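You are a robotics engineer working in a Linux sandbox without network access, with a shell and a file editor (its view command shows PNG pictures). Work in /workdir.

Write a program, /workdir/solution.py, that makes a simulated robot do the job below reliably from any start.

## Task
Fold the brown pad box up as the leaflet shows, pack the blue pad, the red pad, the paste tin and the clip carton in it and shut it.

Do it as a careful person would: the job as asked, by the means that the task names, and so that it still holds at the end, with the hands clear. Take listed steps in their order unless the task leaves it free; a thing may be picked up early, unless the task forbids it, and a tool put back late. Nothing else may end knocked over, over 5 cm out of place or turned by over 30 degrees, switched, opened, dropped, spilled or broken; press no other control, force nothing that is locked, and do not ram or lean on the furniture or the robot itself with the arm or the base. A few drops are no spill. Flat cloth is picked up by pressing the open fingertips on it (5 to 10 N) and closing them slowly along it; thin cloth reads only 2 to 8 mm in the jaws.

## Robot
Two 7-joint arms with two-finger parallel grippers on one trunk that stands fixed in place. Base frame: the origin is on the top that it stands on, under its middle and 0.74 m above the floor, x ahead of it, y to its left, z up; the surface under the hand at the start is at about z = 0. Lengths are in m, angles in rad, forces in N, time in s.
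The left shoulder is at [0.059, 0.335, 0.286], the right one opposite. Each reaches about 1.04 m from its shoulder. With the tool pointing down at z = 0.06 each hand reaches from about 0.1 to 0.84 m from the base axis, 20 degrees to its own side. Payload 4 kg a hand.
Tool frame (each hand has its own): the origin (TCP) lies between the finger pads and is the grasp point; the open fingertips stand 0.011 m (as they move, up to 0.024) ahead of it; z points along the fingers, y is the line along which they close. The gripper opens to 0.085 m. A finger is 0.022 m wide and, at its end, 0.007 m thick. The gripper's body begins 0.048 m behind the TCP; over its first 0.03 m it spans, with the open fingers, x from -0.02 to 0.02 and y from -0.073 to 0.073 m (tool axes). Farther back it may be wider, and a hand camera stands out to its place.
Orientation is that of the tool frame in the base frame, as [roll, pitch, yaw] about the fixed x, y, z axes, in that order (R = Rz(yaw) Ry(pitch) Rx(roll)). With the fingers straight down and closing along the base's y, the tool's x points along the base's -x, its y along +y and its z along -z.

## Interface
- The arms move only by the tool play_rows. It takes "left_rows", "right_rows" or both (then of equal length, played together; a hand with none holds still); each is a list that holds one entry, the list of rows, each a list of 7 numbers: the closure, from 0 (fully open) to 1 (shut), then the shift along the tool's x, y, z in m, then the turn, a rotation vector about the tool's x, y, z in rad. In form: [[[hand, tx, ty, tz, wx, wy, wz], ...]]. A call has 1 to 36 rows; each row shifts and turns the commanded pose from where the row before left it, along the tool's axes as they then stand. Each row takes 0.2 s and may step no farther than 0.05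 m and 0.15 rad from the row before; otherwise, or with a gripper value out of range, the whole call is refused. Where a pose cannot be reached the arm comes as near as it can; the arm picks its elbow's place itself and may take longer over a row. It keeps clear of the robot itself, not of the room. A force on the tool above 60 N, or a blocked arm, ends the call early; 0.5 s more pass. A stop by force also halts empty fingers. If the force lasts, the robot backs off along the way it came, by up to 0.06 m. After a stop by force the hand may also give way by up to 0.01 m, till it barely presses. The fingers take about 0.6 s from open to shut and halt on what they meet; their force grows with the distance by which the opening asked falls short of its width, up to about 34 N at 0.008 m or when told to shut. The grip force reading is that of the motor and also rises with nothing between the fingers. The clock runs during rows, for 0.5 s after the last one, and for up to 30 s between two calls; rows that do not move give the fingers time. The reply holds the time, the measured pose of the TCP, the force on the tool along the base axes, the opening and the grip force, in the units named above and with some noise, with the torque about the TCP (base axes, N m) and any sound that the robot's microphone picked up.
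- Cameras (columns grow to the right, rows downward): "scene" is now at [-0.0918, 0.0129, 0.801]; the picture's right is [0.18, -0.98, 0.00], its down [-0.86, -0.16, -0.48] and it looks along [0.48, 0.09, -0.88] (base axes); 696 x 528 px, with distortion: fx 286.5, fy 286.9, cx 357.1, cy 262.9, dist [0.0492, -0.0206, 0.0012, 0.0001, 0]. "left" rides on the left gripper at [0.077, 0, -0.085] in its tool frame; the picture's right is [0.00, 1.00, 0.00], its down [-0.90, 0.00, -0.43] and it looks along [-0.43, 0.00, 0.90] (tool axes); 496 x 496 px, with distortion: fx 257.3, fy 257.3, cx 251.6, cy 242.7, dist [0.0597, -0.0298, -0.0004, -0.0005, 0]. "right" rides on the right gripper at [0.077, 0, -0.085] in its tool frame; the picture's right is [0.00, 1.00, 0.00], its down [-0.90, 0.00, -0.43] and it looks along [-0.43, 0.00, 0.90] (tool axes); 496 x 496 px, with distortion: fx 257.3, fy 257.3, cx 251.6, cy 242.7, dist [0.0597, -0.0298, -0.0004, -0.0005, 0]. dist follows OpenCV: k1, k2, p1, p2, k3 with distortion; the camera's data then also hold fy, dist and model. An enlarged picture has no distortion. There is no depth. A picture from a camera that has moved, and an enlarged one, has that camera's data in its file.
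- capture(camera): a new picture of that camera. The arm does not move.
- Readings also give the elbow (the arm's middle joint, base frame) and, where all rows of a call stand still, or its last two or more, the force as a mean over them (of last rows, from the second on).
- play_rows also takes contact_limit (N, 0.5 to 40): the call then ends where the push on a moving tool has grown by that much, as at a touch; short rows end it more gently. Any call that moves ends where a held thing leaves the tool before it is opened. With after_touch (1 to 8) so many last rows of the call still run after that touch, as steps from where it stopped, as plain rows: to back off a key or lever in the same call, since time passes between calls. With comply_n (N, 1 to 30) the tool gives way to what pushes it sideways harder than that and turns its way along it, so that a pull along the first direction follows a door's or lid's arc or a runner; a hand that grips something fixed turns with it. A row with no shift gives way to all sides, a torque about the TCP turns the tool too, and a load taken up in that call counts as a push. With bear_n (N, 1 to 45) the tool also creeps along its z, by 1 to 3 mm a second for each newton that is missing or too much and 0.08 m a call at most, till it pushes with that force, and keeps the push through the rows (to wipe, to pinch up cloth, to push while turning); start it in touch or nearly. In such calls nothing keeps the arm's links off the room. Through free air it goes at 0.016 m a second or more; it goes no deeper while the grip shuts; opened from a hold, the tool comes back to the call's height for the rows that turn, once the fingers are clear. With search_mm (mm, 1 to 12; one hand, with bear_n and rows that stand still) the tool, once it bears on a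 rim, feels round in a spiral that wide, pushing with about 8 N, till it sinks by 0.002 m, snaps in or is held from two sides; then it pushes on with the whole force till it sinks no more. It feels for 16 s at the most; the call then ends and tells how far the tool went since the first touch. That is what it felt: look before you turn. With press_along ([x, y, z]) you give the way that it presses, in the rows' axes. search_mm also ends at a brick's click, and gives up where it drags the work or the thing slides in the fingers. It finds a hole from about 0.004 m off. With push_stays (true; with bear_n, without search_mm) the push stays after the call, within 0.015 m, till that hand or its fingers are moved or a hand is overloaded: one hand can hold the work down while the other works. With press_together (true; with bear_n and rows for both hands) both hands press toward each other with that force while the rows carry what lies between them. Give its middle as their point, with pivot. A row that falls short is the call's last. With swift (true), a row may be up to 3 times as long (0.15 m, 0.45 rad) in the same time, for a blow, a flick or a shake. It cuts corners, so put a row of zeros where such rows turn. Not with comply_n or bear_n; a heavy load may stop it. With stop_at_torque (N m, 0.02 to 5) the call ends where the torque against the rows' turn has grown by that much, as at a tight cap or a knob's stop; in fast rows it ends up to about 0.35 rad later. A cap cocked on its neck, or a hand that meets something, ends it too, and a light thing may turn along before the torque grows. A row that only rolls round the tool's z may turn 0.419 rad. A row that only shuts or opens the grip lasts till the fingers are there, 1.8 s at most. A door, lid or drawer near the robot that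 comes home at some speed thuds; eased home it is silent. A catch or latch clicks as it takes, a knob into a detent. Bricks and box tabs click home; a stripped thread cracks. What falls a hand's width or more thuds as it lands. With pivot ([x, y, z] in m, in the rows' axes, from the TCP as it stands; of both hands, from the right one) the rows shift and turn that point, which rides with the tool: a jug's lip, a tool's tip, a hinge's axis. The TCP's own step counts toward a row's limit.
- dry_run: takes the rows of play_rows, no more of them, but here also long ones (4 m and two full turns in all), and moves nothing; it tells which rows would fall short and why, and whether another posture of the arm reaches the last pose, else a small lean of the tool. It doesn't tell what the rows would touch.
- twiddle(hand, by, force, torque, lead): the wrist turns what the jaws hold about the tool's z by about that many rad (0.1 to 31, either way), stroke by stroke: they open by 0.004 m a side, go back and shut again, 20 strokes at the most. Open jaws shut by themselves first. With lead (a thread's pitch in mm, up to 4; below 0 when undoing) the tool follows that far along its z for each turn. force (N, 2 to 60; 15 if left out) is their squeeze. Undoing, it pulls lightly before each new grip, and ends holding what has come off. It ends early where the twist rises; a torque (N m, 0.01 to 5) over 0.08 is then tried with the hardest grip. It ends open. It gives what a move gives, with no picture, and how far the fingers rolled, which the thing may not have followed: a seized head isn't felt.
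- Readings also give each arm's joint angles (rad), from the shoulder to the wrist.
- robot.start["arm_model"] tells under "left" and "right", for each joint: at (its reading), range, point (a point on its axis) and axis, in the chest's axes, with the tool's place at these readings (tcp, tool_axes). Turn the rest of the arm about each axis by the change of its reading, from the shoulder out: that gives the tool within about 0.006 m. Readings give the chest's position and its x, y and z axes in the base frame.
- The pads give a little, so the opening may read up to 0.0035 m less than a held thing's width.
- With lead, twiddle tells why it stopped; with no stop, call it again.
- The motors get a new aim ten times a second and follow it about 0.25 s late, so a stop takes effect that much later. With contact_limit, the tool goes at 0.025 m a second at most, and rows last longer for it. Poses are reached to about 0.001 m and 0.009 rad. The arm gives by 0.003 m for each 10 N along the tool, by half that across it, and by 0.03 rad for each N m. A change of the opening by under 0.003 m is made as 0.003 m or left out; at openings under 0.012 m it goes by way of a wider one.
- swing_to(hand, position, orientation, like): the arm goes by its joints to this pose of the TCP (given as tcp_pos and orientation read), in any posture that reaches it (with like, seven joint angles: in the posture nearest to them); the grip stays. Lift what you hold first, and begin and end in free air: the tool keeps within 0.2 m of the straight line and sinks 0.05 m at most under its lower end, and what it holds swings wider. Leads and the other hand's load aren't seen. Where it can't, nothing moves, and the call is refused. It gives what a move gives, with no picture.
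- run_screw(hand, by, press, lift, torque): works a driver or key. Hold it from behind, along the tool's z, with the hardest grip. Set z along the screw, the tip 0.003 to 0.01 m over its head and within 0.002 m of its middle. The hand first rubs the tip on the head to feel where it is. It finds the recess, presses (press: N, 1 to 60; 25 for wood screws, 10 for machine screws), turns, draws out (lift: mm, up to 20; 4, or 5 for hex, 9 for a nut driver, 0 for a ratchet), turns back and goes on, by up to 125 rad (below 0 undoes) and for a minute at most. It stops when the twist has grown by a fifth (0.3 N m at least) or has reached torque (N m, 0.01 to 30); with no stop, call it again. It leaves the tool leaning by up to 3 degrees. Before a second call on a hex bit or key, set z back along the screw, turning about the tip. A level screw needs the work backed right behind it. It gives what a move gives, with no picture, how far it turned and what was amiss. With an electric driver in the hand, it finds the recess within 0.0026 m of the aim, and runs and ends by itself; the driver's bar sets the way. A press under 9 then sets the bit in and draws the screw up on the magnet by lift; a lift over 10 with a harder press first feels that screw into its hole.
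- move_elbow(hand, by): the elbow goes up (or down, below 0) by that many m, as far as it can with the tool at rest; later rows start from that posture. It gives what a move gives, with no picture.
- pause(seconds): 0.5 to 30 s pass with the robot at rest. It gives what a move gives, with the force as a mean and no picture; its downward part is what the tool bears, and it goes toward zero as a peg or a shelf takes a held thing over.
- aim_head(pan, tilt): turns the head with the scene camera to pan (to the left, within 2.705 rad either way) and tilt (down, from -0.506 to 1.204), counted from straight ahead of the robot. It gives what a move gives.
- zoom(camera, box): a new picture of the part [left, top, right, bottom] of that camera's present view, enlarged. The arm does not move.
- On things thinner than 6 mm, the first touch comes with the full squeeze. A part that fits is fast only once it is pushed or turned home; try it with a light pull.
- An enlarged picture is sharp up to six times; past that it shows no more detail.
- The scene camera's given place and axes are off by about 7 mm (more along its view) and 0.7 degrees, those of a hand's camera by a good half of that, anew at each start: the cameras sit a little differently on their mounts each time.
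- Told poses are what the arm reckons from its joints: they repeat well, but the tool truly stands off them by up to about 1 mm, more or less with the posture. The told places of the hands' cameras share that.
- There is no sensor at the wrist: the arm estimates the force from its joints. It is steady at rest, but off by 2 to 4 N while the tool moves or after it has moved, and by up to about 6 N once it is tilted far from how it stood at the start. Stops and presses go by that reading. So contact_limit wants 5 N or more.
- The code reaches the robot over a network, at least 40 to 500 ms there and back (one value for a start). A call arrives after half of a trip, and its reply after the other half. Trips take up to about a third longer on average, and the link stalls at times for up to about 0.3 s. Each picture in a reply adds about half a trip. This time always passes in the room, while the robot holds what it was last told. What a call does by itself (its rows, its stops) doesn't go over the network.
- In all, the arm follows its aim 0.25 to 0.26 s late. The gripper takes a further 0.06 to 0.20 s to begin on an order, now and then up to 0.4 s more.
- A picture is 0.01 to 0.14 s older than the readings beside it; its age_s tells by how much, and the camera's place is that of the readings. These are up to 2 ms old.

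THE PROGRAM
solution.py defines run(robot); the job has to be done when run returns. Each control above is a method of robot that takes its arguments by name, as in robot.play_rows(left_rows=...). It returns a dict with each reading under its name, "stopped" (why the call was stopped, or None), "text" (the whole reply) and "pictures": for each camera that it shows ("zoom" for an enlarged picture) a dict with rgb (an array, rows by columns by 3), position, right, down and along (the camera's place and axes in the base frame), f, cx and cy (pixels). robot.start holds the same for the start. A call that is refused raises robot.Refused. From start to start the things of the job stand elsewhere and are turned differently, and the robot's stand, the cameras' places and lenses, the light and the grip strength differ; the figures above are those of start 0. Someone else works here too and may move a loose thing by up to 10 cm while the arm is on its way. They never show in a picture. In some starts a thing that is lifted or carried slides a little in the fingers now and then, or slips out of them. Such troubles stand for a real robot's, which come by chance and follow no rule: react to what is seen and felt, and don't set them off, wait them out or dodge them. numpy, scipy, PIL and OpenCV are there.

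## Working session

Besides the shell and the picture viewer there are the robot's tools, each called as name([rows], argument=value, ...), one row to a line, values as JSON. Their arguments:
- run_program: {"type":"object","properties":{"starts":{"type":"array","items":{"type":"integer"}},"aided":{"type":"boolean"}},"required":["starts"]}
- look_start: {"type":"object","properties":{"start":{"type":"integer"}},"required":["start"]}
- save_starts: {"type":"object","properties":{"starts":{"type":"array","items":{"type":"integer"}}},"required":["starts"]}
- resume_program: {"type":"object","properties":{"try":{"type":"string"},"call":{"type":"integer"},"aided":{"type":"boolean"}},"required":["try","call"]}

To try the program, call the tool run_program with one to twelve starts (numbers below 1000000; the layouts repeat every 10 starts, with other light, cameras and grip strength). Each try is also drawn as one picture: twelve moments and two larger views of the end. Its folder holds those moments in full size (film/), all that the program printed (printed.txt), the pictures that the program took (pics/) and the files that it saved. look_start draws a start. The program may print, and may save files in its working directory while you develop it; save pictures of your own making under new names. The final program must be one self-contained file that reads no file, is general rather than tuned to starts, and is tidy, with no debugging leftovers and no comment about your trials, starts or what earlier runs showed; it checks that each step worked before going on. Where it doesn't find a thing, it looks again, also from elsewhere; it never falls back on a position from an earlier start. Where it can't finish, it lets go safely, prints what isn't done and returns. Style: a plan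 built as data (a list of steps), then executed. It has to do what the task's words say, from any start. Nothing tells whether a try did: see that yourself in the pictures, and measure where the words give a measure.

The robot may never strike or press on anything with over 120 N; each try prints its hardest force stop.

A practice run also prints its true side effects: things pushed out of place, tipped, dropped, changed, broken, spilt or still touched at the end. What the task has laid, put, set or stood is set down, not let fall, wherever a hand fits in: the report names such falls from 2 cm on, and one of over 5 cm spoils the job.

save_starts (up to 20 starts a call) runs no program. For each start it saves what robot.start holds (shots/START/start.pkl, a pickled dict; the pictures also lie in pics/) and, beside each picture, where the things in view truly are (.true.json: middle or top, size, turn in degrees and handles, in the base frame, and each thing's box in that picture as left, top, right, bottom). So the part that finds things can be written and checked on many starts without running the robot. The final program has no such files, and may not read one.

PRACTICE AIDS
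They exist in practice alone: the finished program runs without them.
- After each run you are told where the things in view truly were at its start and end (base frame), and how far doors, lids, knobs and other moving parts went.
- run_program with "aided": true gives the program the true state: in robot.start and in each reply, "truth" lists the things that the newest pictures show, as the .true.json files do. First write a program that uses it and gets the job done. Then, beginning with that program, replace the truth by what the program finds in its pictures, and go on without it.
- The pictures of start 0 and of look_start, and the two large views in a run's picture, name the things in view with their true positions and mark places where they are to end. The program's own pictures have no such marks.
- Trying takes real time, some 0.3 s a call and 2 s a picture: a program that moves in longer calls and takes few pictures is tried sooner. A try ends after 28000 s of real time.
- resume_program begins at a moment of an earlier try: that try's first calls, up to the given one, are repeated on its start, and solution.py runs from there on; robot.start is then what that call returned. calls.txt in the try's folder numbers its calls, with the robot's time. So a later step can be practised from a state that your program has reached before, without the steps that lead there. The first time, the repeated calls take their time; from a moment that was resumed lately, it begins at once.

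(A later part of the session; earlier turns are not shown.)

```bash
cd /workdir; ls; ls src dev runs; wc -l src/*.py; cat runs/030_start0/printed.txt | head -120
```

```text
__pycache__
dev
pics
runs
shots
solution.py
src
start0
dev:
e1.py
e2.py
e3.py
e4.py
e5.py
e6.py
e7.py
e8.py
e9.py
fake.py
kin.py
lib0.py
m.png
maps.py
mk.sh
model.py
mont.py
prim.py
scenes.png
t.py
vis.py

runs:
002_start6
003_start8
004_start8
005_start4
006_start4
007_start4
008_start4
009_start4
010_start4
011_start4
012_start4
013_start4
014_start7
015_start4
016_start4
017_start0
018_start0
019_start0
020_start0
021_start0
022_start0
022_start6
023_start0
024_start0
025_start0
026_start0
027_start0
027_start6
028_start0
029_start0
030_start0

src:
a_geom.py
b_arm.py
c_rig.py
d_strokes.py
e_job.py
m1.py
m2.py
m3.py
mk.sh
x_dev.py
  163 src/a_geom.py
  205 src/b_arm.py
  192 src/c_rig.py
  310 src/d_strokes.py
  161 src/e_job.py
   14 src/m1.py
   12 src/m2.py
   13 src/m3.py
   50 src/x_dev.py
 1120 total
    >> taken
    >> taken
    >> taken
    >> right joints allow a turn about the tool's z of: [4.712, -3.491]
    >> right joints allow a turn about the tool's z of: [4.712, -3.491]
    >> right joints allow a turn about the tool's z of: [4.712, -3.491]
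  grip    F90 R82 I98 lS90 rS90 lbe77 rbe76 | lag [0 0 0] F [ 0 -1  0] w10 | 0.310 -0.006 -13 t0 #7 376s
    >> right joints allow a turn about the tool's z of: [4.887, -2.967]
  slid    F90 R82 I98 lS90 rS90 lbe77 rbe76 | lag [ 0  0 -1] F [0 0 0] w10 | 0.390 -0.030 0 t0 #8 378s
    >> right joints allow a turn about the tool's z of: [4.887, -2.967]
    >> right joints allow a turn about the tool's z of: [4.887, -2.967]
Crease left wing plan 2.3s ['0.7', '0.7', '0.7', '0.7']
   left z[-0.26  0.   -0.97] x[-0. -1.  0.] -0.012 c0.3 right z[-0.26  0.   -0.97] x[ 1.   0.  -0.3] (-0.165, -0.09) c0.3
    >> left joints allow a turn about the tool's z of: [3.84, -5.411]
    >> right joints allow a turn about the tool's z of: [3.84, -5.411]
    >> right joints allow a turn about the tool's z of: [3.665, -5.061]
    >> right joints allow a turn about the tool's z of: [3.665, -5.061]
    >> right joints allow a turn about the tool's z of: [3.665, -5.061]
  held    F89 R82 I97 lS90 rS90 lbe77 rbe76 | lag [ 0  0 12] F [-3 -3 34] w0 | 0.390 -0.030 0 t0 #18 396s
    >> left joints allow a turn about the tool's z of: [3.491, -5.236]
  touch   F89 R82 I97 lS90 rS90 lbe77 rbe76 | lag [0 5 0] F [ 2 14  2] w0 | 0.390 -0.030 0 t0 #19 399s
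    >> left joints allow a turn about the tool's z of: [3.665, -5.236]
  lifted  F89 R82 I97 lS90 rS90 lbe77 rbe76 lW66 | lag [-2  3  3] F [-2  8  9] w0 | 0.389 -0.029 0 t0 #20 402s
    >> left joints allow a turn about the tool's z of: [3.491, -5.236]
  free    F89 R82 I97 lS90 rS90 lbe77 rbe76 lW30 | lag [0 0 0] F [ 1 -1  1] w0 | 0.389 -0.029 0 t0 #21 404s
    >> left joints allow a turn about the tool's z of: [3.491, -5.061]
  over    F89 R82 I97 lS90 rS90 lbe77 rbe76 lW155 | lag [0 0 1] F [0 1 2] w0 | 0.389 -0.029 0 t0 #22 407s
    >> left joints allow a turn about the tool's z of: [3.491, -5.061]
    >> left joints allow a turn about the tool's z of: [3.491, -5.061]
    >> left joints allow a turn about the tool's z of: [3.491, -5.061]
    >> left joints allow a turn about the tool's z of: [3.491, -5.061]
    >> left joints allow a turn about the tool's z of: [3.491, -5.061]
  pressed F89 R82 I97 lS90 rS90 lbe77 rbe76 lW172 | lag [ 1 -1  4] F [ 0  1 11] w0 | 0.389 -0.029 0 t0 #27 412s
    >> left joints allow a turn about the tool's z of: [3.665, -5.236]
    >> left joints allow a turn about the tool's z of: [3.84, -5.411]
  rest    F89 R82 I97 lS90 rS90 lbe77 rbe76 lW97 | lag [0 0 1] F [ 0  0 -2] w0 | 0.389 -0.029 0 t0 #29 415s
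Crease right wing plan 3.8s ['0.6', '0.6', '0.7', '0.7']
   left z[-0.26  0.   -0.97] x[ 0. -1.  0.] 0.012 c0.4 right z[ 0.18 -0.18 -0.97] x[0.7 0.7 0. ] (-0.165, 0.02) c0.2
    >> right joints allow a turn about the tool's z of: [3.84, -5.411]
    >> left joints allow a turn about the tool's z of: [3.316, -0.873]
    >> right joints allow a turn about the tool's z of: [3.142, -2.443]
    >> right joints allow a turn about the tool's z of: [2.967, -1.92]
    >> right joints allow a turn about the tool's z of: [2.793, -1.745]
    >> right joints allow a turn about the tool's z of: [2.793, -1.745]
  held    F89 R82 I97 lS90 rS90 lbe77 rbe76 lW97 | lag [ 0  0 13] F [-2 -7 31] w0 | 0.389 -0.029 0 t0 #40 435s
    >> left joints allow a turn about the tool's z of: [3.316, -1.571]
  touch   F89 R82 I97 lS90 rS90 lbe77 rbe76 lW97 rW4 | lag [ 0 -6  2] F [  0 -10  -1] w0 | 0.389 -0.029 0 t0 #41 438s
    >> left joints allow a turn about the tool's z of: [3.316, -1.745]
  lifted  F89 R82 I97 lS90 rS90 lbe77 rbe76 lW97 rW4 | lag [0 0 0] F [0 0 1] w0 | 0.389 -0.028 0 t0 #42 441s
    >> left joints allow a turn about the tool's z of: [3.316, -1.396]
  free    F89 R82 I97 lS90 rS90 lbe77 rbe76 lW97 rW4 | lag [0 0 1] F [ 1 -1  1] w0 | 0.389 -0.028 0 t0 #43 443s
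    >> left joints allow a turn about the tool's z of: [3.491, -1.92]
  over    F89 R82 I97 lS90 rS90 lbe77 rbe76 lW97 rW6 | lag [0 0 1] F [-1 -1  1] w0 | 0.389 -0.028 0 t0 #44 446s
    >> left joints allow a turn about the tool's z of: [3.491, -1.92]
    >> left joints allow a turn about the tool's z of: [3.491, -1.92]
    >> left joints allow a turn about the tool's z of: [3.491, -1.92]
    >> left joints allow a turn about the tool's z of: [3.491, -1.745]
    >> left joints allow a turn about the tool's z of: [3.491, -1.745]
  pressed F89 R82 I97 lS90 rS90 lbe77 rbe76 lW97 rW6 | lag [1 0 5] F [-1  3  9] w0 | 0.389 -0.028 0 t0 #49 452s
    >> left joints allow a turn about the tool's z of: [3.316, -1.571]
    >> left joints allow a turn about the tool's z of: [3.316, -1.745]
  rest    F89 R82 I97 lS90 rS90 lbe77 rbe76 lW97 rW6 | lag [0 0 0] F [ 1  1 -2] w0 | 0.389 -0.028 0 t0 #51 455s
Crease tuck plan 3.6s ['0.5', '0.5', '0.8', '1.0']
   left z[ 0.  0. -1.] x[-1.  0.  0.] 0.075 c0.2 right z[-0.26  0.   -0.97] x[ 1.   0.  -0.3] (-0.125, -0.06) c0.2
    >> right joints allow a turn about the tool's z of: [3.142, -2.618]
    >> left joints allow a turn about the tool's z of: [2.443, -3.665]
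    >> right joints allow a turn about the tool's z of: [2.967, -5.236]
    >> right joints allow a turn about the tool's z of: [2.618, -4.887]
    >> right joints allow a turn about the tool's z of: [2.618, -4.887]
    >> right joints allow a turn about the tool's z of: [2.443, -4.887]
  held    F89 R82 I97 lS90 rS90 lbe77 rbe76 lW97 rW6 | lag [ 0  0 13] F [-4 -4 34] w0 | 0.389 -0.028 1 t0 #63 479s
    >> left joints allow a turn about the tool's z of: [2.269, -2.618]
  touch   F89 R82 I97 lS90 rS90 lbe77 rbe76 lW97 rW6 | lag [-6  0  0] F [-9  0  1] w0 | 0.389 -0.028 1 t0 #64 481s
    >> left joints allow a turn about the tool's z of: [2.269, -2.967]
  lifted  F89 R82 I97 L8 T11 lS90 rS90 lbe77 rbe76 lW97 rW6 | lag [-12   0  -1] F [-20   1   0] w0 | 0.396 -0.024 3 t0 #65 485s
    >> left joints allow a turn about the tool's z of: [2.443, -2.618]
  free    F89 R82 I97 lS90 rS90 lbe77 rbe76 lW97 rW6 | lag [0 0 0] F [0 0 0] w0 | 0.396 -0.024 3 t0 #66 486s
    >> left joints allow a turn about the tool's z of: [2.269, -3.316]
  over    F89 R82 I97 lS90 rS90 lbe77 rbe76 lW97 rW6 | lag [0 0 0] F [ 1 -1  1] w0 | 0.396 -0.024 3 t0 #67 490s
    >> left joints allow a turn about the tool's z of: [2.269, -2.793]
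    >> left joints allow a turn about the tool's z of: [2.443, -3.84]
  rest    F89 R82 I97 lS90 rS90 lbe77 rbe76 lW97 rW6 | lag [0 0 1] F [ 1 -1 -1] w0 | 0.396 -0.024 3 t0 #69 493s
    >> 3.51 times; it has an f, cx and cy of its own
Raise back plan 3.1s ['1.4', '1.5', '1.7', '1.7']
   left z[ 0.   -0.26 -0.97] x[ 0.   1.  -0.3] -0.03 c0.5 right z[-0.18  0.18 -0.97] x[ 0.7 -0.7 -0.3] (0, -0.07) c0.2
    >> right joints allow a turn about the tool's z of: [2.967, -5.236]
    >> left joints allow a turn about the tool's z of: [2.618, -3.142]
    >> right joints allow a turn about the tool's z of: [2.793, -5.411]
    >> right joints allow a turn about the tool's z of: [2.793, -5.236]
    >> right joints allow a turn about the tool's z of: [2.793, -5.236]
    >> right joints allow a turn about the tool's z of: [2.793, -5.236]
  held    F89 R82 I97 lS90 rS90 lbe77 rbe76 lW97 rW6 | lag [ 0  0 14] F [-7 -4 32] w0 | 0.394 -0.025 1 t0 #80 513s
    >> left joints allow a turn about the tool's z of: [2.618, -4.712]
  round   F89 R82 I97 lS90 rS90 lbe77 rbe76 lW97 rW6 | lag [0 0 0] F [-1  0  1] w46 | 0.394 -0.025 1 t0 #81 514s
    >> left joints allow a turn about the tool's z of: [2.618, -4.712]
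  pinched F89 R82 I97 lS90 rS90 lbe77 rbe76 lW97 rW6 | lag [0 0 0] F [0 0 0] w0 | 0.394 -0.024 1 t0 #82 517s
    >> left joints allow a turn about the tool's z of: [2.443, -4.712]
  F23     F89 R82 I97 lS90 rS90 lbe77 rbe76 lW97 rW6 | lag [1 0 0] F [-1  0  0] w0 | 0.394 -0.024 1 t0 #83 518s
    >> left joints allow a turn about the tool's z of: [2.443, -4.712]
  F46     F89 R82 I97 lS90 rS90 lbe77 rbe76 lW97 rW6 | lag [0 0 0] F [0 0 0] w0 | 0.394 -0.024 1 t0 #84 520s
    >> left joints allow a turn about the tool's z of: [1.92, -4.712]
  F69     F89 R82 I97 lS90 rS90 lbe77 rbe76 lW97 rW6 | lag [0 0 1] F [ 1  0 -2] w0 | 0.394 -0.024 1 t0 #85 521s
    >> left joints allow a turn about the tool's z of: [1.92, -2.618]
  F92     F89 R82 I97 lS90 rS90 lbe77 rbe76 lW97 rW6 | lag [1 0 0] F [-1  0 -1] w0 | 0.394 -0.024 2 t0 #86 522s
    >> left joints allow a turn about the tool's z of: [2.443, -4.712]
  back    F89 R82 I97 lS90 rS90 lbe77 rbe76 lW97 rW6 | lag [0 0 1] F [ 0 -1  1] w0 | 0.394 -0.024 2 t0 #87 524s
    >> left joints allow a turn about the tool's z of: [2.443, -4.712]
  open    F89 R82 I97 lS90 rS90 lbe77 rbe76 lW97 rW6 | lag [-1  0  0] F [ 0 -2  1] w40 | 0.394 -0.024 2 t0 #88 525s
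    >> left joints allow a turn about the tool's z of: [1.92, -4.712]
  rest    F89 R82 I97 lS90 rS90 lbe77 rbe76 lW97 rW6 | lag [0 1 0] F [ 2 -1 -1] w40 | 0.394 -0.024 2 t0 #89 526s
    >> right joints allow a turn about the tool's z of: [2.793, -5.411]
Traceback (most recent call last):
  File "solution.py", line 1092, in run
    job.shut(Shut())
    ~~~~~~~~^^^^^^^^
  File "solution.py", line 1065, in shut
```

```bash
cd /workdir/src; cat a_geom.py b_arm.py
```

```text
"""Fold a die-cut mailer box, pack it and shut it with two arms."""
import itertools
from collections import namedtuple

import cv2
import numpy as np
from scipy.spatial.transform import Rotation

# ---------------------------------------------------------------- geometry

UP = np.array([0.0, 0.0, 1.0])
HANDS = ("left", "right")
OTHER = {"left": "right", "right": "left"}
rad = np.deg2rad
norm = np.linalg.norm


class Failed(Exception):
    """A step could not be done."""


def unit(v):
    v = np.asarray(v, float)
    return v / np.maximum(norm(v, axis=-1, keepdims=True), 1e-12)


def turn(axis, angle):
    return Rotation.from_rotvec(unit(axis) * angle).as_matrix()


def wrap(angle):
    return (angle + np.pi) % (2 * np.pi) - np.pi


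def tool_axes(z, x):
    """Orientation with the fingers along z and the camera's side toward x."""
    z = unit(z)
    x = unit(x - z * (x @ z))
    return np.column_stack([x, np.cross(z, x), z])


def leaning(toward, degrees, camera):
    """Fingers down, the wrist tipped toward a level direction."""
    upright = tool_axes(-UP, camera)
    return turn(np.cross(UP, toward), rad(degrees)) @ upright


def level(angle):
    return np.array([np.cos(angle), np.sin(angle), 0.0])


def to_segment(points, a, b):
    along = np.clip((points - a) @ (b - a) / ((b - a) @ (b - a)), 0, 1)
    return norm(points - a - along[..., None] * (b - a), axis=-1)


def gap(centres, radii, others, other_radii):
    """Smallest gap between each set of spheres (..., n, 3) and some other spheres (m, 3)."""
    if not len(others):
        return np.full(centres.shape[:-2], 1.0)
    a, b = centres.reshape(-1, 3).astype(np.float32), others.astype(np.float32)
    square = (a * a).sum(1)[:, None] + (b * b).sum(1) - 2 * a @ b.T
    nearest = (np.sqrt(np.maximum(square, 0)) - np.float32(other_radii)).min(1)
    return (nearest.reshape(centres.shape[:-1]) - radii).min(-1)


def fill(outline, step):
    """Points along a convex outline and on a grid inside it."""
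    outline = np.asarray(outline, float)
    points = [np.linspace(a, b, int(norm(b - a) / step) + 1, endpoint=False)
              for a, b in zip(outline, np.roll(outline, -1, 0))]
    low, high = outline.min(0), outline.max(0)
    axes = [np.linspace(a, b, int((b - a) / step) + 2)[1:-1] for a, b in zip(low, high)]
    points.append(np.array(list(itertools.product(*axes))).reshape(-1, 2))
    return np.vstack(points)


# ---------------------------------------------------------------- the box
# Flat coordinates of the blank: v toward the front wall, u to the left, from the middle of the base.

CARD = 0.003
Panel = namedtuple("Panel", "parent hinge out outline")


def strip(v0, u0, v1, u1):
    return [(v0, -u0), (v1, -u1), (v1, u1), (v0, u0)]


def blank_panels():
    panels = {
        "base": Panel(None, (0, 0), (1, 0), strip(-0.064, 0.119, 0.064, 0.119)),
        "front": Panel("base", (0.064, 0), (1, 0), strip(0.064, 0.12, 0.1075, 0.12)),
        "rim": Panel("front", (0.1075, 0), (1, 0), strip(0.1075, 0.116, 0.1137, 0.116)),
        "inner": Panel("rim", (0.1137, 0), (1, 0), strip(0.1137, 0.116, 0.1545, 0.113)),
        "back": Panel("base", (-0.064, 0), (-1, 0), strip(-0.064, 0.119, -0.107, 0.119)),
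        "lid": Panel("back", (-0.107, 0), (-1, 0), strip(-0.107, 0.1145, -0.2245, 0.1145)),
        "tuck": Panel("lid", (-0.2245, 0), (-1, 0), strip(-0.2245, 0.109, -0.259, 0.098)),
    }
    for name, s in (("left", 1), ("right", -1)):
        def mirrored(*corners):
            return [(v, s * u) for v, u in corners]
        side = name + " side"
        panels[side] = Panel("base", (0, s * 0.119), (0, s), mirrored(
            (-0.061, 0.119), (0.061, 0.119), (0.061, 0.161), (-0.061, 0.161)))
        panels[name + " front ear"] = Panel(side, (0.061, s * 0.119), (1, 0), mirrored(
            (0.061, 0.122), (0.116, 0.122), (0.116, 0.15), (0.096, 0.1595), (0.061, 0.1595)))
        panels[name + " back ear"] = Panel(side, (-0.061, s * 0.119), (-1, 0), mirrored(
            (-0.061, 0.122), (-0.1105, 0.122), (-0.1105, 0.15), (-0.09, 0.1595), (-0.061, 0.1595)))
        panels[name + " wing"] = Panel("lid", (-0.1775, s * 0.1145), (0, s), mirrored(
            (-0.112, 0.1145), (-0.217, 0.1145), (-0.204, 0.1495), (-0.151, 0.1495)))
    return panels


PANELS = blank_panels()
PANEL_POINTS = {name: fill(panel.outline, 0.02) for name, panel in PANELS.items()}


class Box:
    """Where the box lies (x, y, heading of its front) and how far each crease is folded, in degrees."""

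    def __init__(self, place, folds=None):
        self.place = np.array(place, float)
        self.folds = dict(dict.fromkeys(PANELS, 0.0), **(folds or {}))

    def moved(self, place):
        return Box(place, self.folds)

    def folded(self, folds):
        return Box(self.place, dict(self.folds, **folds))

    def frame(self, name="base"):
        """Rotation and shift that take a panel's flat coordinates to the robot's base frame."""
        panel = PANELS[name]
        if panel.parent is None:
            return turn(UP, self.place[2]), np.array([self.place[0], self.place[1], 0.0])
        rotation, shift = self.frame(panel.parent)
        hinge = np.array([*panel.hinge, CARD / 2])
        fold = turn(np.cross([*panel.out, 0], UP), rad(self.folds[name]))
        return rotation @ fold, shift + rotation @ (hinge - fold @ hinge)

    def at(self, v, u, z=0.0, name="base"):
        rotation, shift = self.frame(name)
        return rotation @ np.array([v, u, z]) + shift

    def way(self, v, u, z=0.0, name="base"):
        return self.frame(name)[0] @ np.array([v, u, z], float)

    def local(self, point):
        rotation, shift = self.frame()
        return (point - shift) @ rotation

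    def spread(self, name, flat, z=CARD / 2):
        rotation, shift = self.frame(name)
        return np.column_stack([flat, np.full(len(flat), z)]) @ rotation.T + shift

    def points(self, without=()):
        return np.vstack([self.spread(name, flat) for name, flat in PANEL_POINTS.items() if name not in without])

    def standing(self, without=()):
        points = self.points(without)
        return points[points[:, 2] > 0.008]


# ---------------------------------------------------------------- the robot's shape

FINGER_HALF_WIDTH, FINGER_THICKNESS, SHUT_REACH = 0.011, 0.0065, 0.024
FULL_OPENING = 0.085
Pose = namedtuple("Pose", "at axes opening")

# Capsules (end, end, radius) round the camera mast with its foot, bracket and head.
MAST = [((0, 0, 0.1), (-0.1, 0, 0.75), 0.03), ((0, 0, 0), (0, 0, 0.045), 0.048),
        ((-0.09, 0, 0.085), (0.058, 0, 0.085), 0.022), ((-0.1, -0.03, 0.8), (-0.1, 0.03, 0.8), 0.08)]
MAST = [(np.array(a, float), np.array(b, float), r) for a, b, r in MAST]


def closure(opening):
    return float(np.interp(opening, [0, 0.0211, 0.0419, 0.0643, 0.085], [1, 0.75, 0.5, 0.25, 0]))


def reach(opening):
    """How far the fingertips stand ahead of the TCP."""
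    return np.sqrt(0.0572 ** 2 - (opening / 2 - 0.0063) ** 2) - 0.033


def hand_spheres(opening):
    """Centres (tool frame) and radii; the first FINGERTIPS of them may touch the work."""
    w, tip = opening / 2, reach(opening)
    rows = [(0, s * (w + y), tip - z, r) for y, z, r in ((0.002, 0.01, 0.01), (0.005, 0.028, 0.012)) for s in (1, -1)]
    rows += [(0, s * (w * 0.95 + 0.017), tip - 0.052, 0.017) for s in (1, -1)]
    rows += [(0, s * (w * 0.25 + 0.04), -0.062, 0.022) for s in (1, -1)]
    rows += [(0, 0, -0.07, 0.025), (0, 0, -0.11, 0.04), (0.077, 0, -0.095, 0.025)]
    rows += [(0.055, s * 0.022, -0.165, 0.028) for s in (1, -1)]
    rows += [(0, 0, z, 0.045) for z in (-0.16, -0.21, -0.26, -0.31)]
    rows = np.array(rows)
    return rows[:, :3], rows[:, 3]


FINGERTIPS = 4
LINK_RADII = np.array([0.052] * 7 + [0.047] * 4)


def about(axis, angles):
    """Rotations about one axis by many angles."""
    k = np.cross(np.eye(3), axis)
    angles = angles[..., None, None]
    return np.eye(3) + np.sin(angles) * k + (1 - np.cos(angles)) * (k @ k)


class Arm:
    """Kinematics of one arm, for many postures at once."""

    def __init__(self, model, chest):
        self.readings = np.array(model["at"])
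        self.axes = unit(model["axis"])
        self.points = np.array(model["point"]) + chest
        self.tcp = np.array(model["tcp"]) + chest
        self.tool = Rotation.from_matrix(np.array(model["tool_axes"]).T).as_matrix()
        self.low, self.high = np.array(model["range"]).T
        tcp, self.upright_tool, points, axes = self.forward(np.zeros(7))
        self.signs = np.sign(axes[:, 1] + axes[:, 2])
        self.shoulder = np.array([points[0, 0], points[0, 1], points[1, 2]])
        self.upper, self.fore, self.hand = np.diff([points[1, 2], points[3, 2], points[5, 2], tcp[2]])
        self.column = (self.shoulder * [1, 1, 0], self.shoulder, 0.07)

    def forward(self, joints):
        rotation, shift = np.eye(3), np.zeros(joints.shape[:-1] + (3,))
        points, axes = [], []
        for j in range(7):
            points.append(rotation @ self.points[j] + shift)
            axes.append(rotation @ self.axes[j] + 0 * shift)
            rotation = rotation @ about(self.axes[j], joints[..., j] - self.readings[j])
            shift = points[-1] - rotation @ self.points[j]
        return rotation @ self.tcp + shift, rotation @ self.tool, np.stack(points, -2), np.stack(axes, -2)

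    def elbow(self, wrist, swivel):
        """The elbow's place, swung out of the upright plane, and the room left in its bend."""
        span = norm(wrist - self.shoulder, axis=-1, keepdims=True)
        along = (wrist - self.shoulder) / span
        across = unit(np.cross(along, UP))
        cosine = (span ** 2 - self.upper ** 2 - self.fore ** 2) / (2 * self.upper * self.fore)
        bend = np.arccos(np.clip(cosine[..., 0], -1, 1))
        ahead = (span ** 2 + self.upper ** 2 - self.fore ** 2) / (2 * span)
        aside = np.sqrt(np.maximum(self.upper ** 2 - ahead ** 2, 1e-6))
        out = np.cross(across, along) * np.cos(swivel) + across * np.sin(swivel)
        return self.shoulder + along * ahead + out * aside, np.minimum(bend - 0.4, self.high[3] - bend)

    def inverse(self, elbow, wrist, axes):
        """Joint angles for both ways of bending the wrist, stacked on a new first axis."""
        upper, fore = unit(elbow - self.shoulder), unit(wrist - elbow)
        hinge = unit(np.cross(upper, fore))
        q1 = np.arctan2(upper[..., 1], upper[..., 0])
        q2 = np.arccos(np.clip(upper[..., 2], -1, 1))
        side = np.stack([-np.sin(q1), np.cos(q1), 0 * q1], -1)
        q3 = np.arctan2((np.cross(side, hinge) * upper).sum(-1), (side * hinge).sum(-1))
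        q4 = np.arccos(np.clip((upper * fore).sum(-1), -1, 1))
        rest = np.stack([np.cross(hinge, fore), hinge, fore], -2) @ axes @ self.upright_tool.T
        q5 = np.arctan2(rest[..., 1, 2], rest[..., 0, 2])
        q6 = np.arccos(np.clip(rest[..., 2, 2], -1, 1))
        q7 = np.arctan2(rest[..., 2, 1], -rest[..., 2, 0])
        both = [np.stack([q1, q2, q3, q4, q5 + flip, q6 * np.cos(flip), q7 + flip], -1) for flip in (0, np.pi)]
        return wrap(np.array(both) * self.signs)

    def links(self, elbow, wrist):
        """Sphere centres along the upper arm and the forearm."""
        upper = [self.shoulder + (elbow - self.shoulder) * f for f in np.linspace(0.2, 1, 7)]
        fore = [elbow + (wrist - elbow) * f for f in (0.2, 0.4, 0.6, 0.8)]
        return np.stack(upper + fore, -2)

    def spheres(self, joints, opening):
        tcp, axes, points, _ = self.forward(joints)
        offsets, radii = hand_spheres(opening)
        hand = tcp[..., None, :] + offsets @ np.swapaxes(axes, -1, -2)
        links = self.links(points[..., 3, :], points[..., 5, :])
        return np.concatenate([hand, links], -2), np.concatenate([radii, LINK_RADII])


# ---------------------------------------------------------------- choosing how to do a stroke

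SWIVELS = rad(np.array([0, -20, 20, -40, 40, -60, 60, -80, 80]))
HOVER = 0.1
ENOUGH = 0.025
Way = namedtuple("Way", "hand option cost joints centres radii")


class Option(namedtuple("Option", "keys cost detail")):
    """One way of placing a hand for a stroke: its key poses, a penalty, and what is needed to make it."""


def hovering(pose, height=HOVER):
    """The pose raised so that the fingertips are at least that high."""
    tip = pose.at[2] + pose.axes[2, 2] * reach(pose.opening) - abs(pose.axes[2, 1]) * pose.opening / 2
    return pose._replace(at=pose.at + UP * max(height - tip, 0.0))


def tightness(clearance):
    return np.where(clearance < 0, np.inf, 3 * np.maximum(1 - clearance / ENOUGH, 0) ** 2)


def to_capsules(centres, radii, capsules):
    return np.min([(to_segment(centres, a, b) - radii).min(-1) - r for a, b, r in capsules], 0)


def ways(arms, hand, options, obstacles, now=None, keep=2):
    """The options that this hand can carry out, with postures, the best first.

    obstacles holds, for each key pose, the points that the hand must keep off and whether its tips may touch them.
    """
    arm = arms[hand]
    fixed = MAST + [arms[OTHER[hand]].column]
    at = np.array([[key.at for key in option.keys] for option in options])
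    axes = np.array([[key.axes for key in option.keys] for option in options])
    shapes = [hand_spheres(key.opening) for key in options[0].keys]
    radii = shapes[0][1]
    centres = at[:, :, None] + np.array([shape[0] for shape in shapes]) @ np.swapaxes(axes, -1, -2)
    wrist = at - axes[..., 2] * arm.hand
    clear = to_capsules(centres, radii, fixed + [arm.column]).min(1)
    clear = np.minimum(clear, (centres[..., 2] - radii)[..., FINGERTIPS:].min((1, 2)))
    alive = np.flatnonzero((clear > 0) & (arm.elbow(wrist, 0.0)[1].min(1) > 0.04))
    for k, (points, touching) in enumerate(obstacles):
        first = FINGERTIPS if touching else 0
        room = gap(centres[alive, k, first:], radii[first:], points, 0.002)
        clear[alive] = np.minimum(clear[alive], room * 2)
    alive = alive[clear[alive] > 0]
    if not len(alive):
        return []
    wrist, axes = wrist[alive, None], axes[alive, None]
    elbow, _ = arm.elbow(wrist, SWIVELS[:, None, None])
    links = arm.links(elbow, wrist)
    room = np.minimum(to_capsules(links, LINK_RADII, fixed).min(-1), links[..., 2].min((-1, -2)) - 0.12)
    joints = arm.inverse(elbow, wrist, axes)
    joints[..., 1:, :] = joints[..., :1, :] + np.cumsum(wrap(np.diff(joints, axis=-2)), -2)
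    margin = np.minimum(joints - arm.low, arm.high - joints).min((-1, -2))
    cost = (np.array([options[i].cost for i in alive])[:, None] + tightness(np.minimum(clear[alive, None], room))
            + 0.3 * np.abs(SWIVELS) + np.where(margin < 0.04, np.inf, 1.5 * np.maximum(1 - margin / 0.3, 0) ** 2)
            + np.abs(np.diff(joints, axis=-2)).max((-1, -2), initial=0.8) - 0.8)
    if now is not None:
        cost = cost + 0.12 * np.abs(joints[..., 0, :] - now).max(-1)
    found = []
    for n, i in enumerate(alive):
        best = cost[:, n].min(0)
        for s in np.argsort(best)[:keep]:
            if np.isfinite(best[s]):
                body = np.concatenate([centres[i], links[n, s]], -2)
                start = joints[cost[:, n, s].argmin(), n, s, 0]
                found.append(Way(hand, options[i], best[s], start, body, np.concatenate([radii, LINK_RADII])))
    return sorted(found, key=lambda way: way.cost)


def pairs(workers, helpers, mismatch, count=1, limit=60):
    """The cheapest (cost, worker, helper) in which the two arms keep clear of each other."""
    found = []
    if not helpers:
        return found
    bodies = np.array([helper.centres[-1] for helper in helpers])
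    costs = np.array([helper.cost for helper in helpers])
    spots = np.array([helper.option.detail[1] for helper in helpers])
    for worker in workers[:limit // 3] + workers[limit // 3::max(1, 3 * len(workers) // (2 * limit))]:
        if len(found) >= count and worker.cost + costs.min() >= found[count - 1][0]:
            break
        swept = worker.centres.reshape(-1, 3)
        room = gap(bodies, helpers[0].radii, swept, np.resize(worker.radii, len(swept)))
        total = costs + tightness(room - 0.01) + mismatch(worker.option.detail[1], spots)
        best = total.argmin()
        if np.isfinite(total[best]):
            found = sorted(found + [(worker.cost + total[best], worker, helpers[best])], key=lambda pair: pair[0])
    return found[:count]
```

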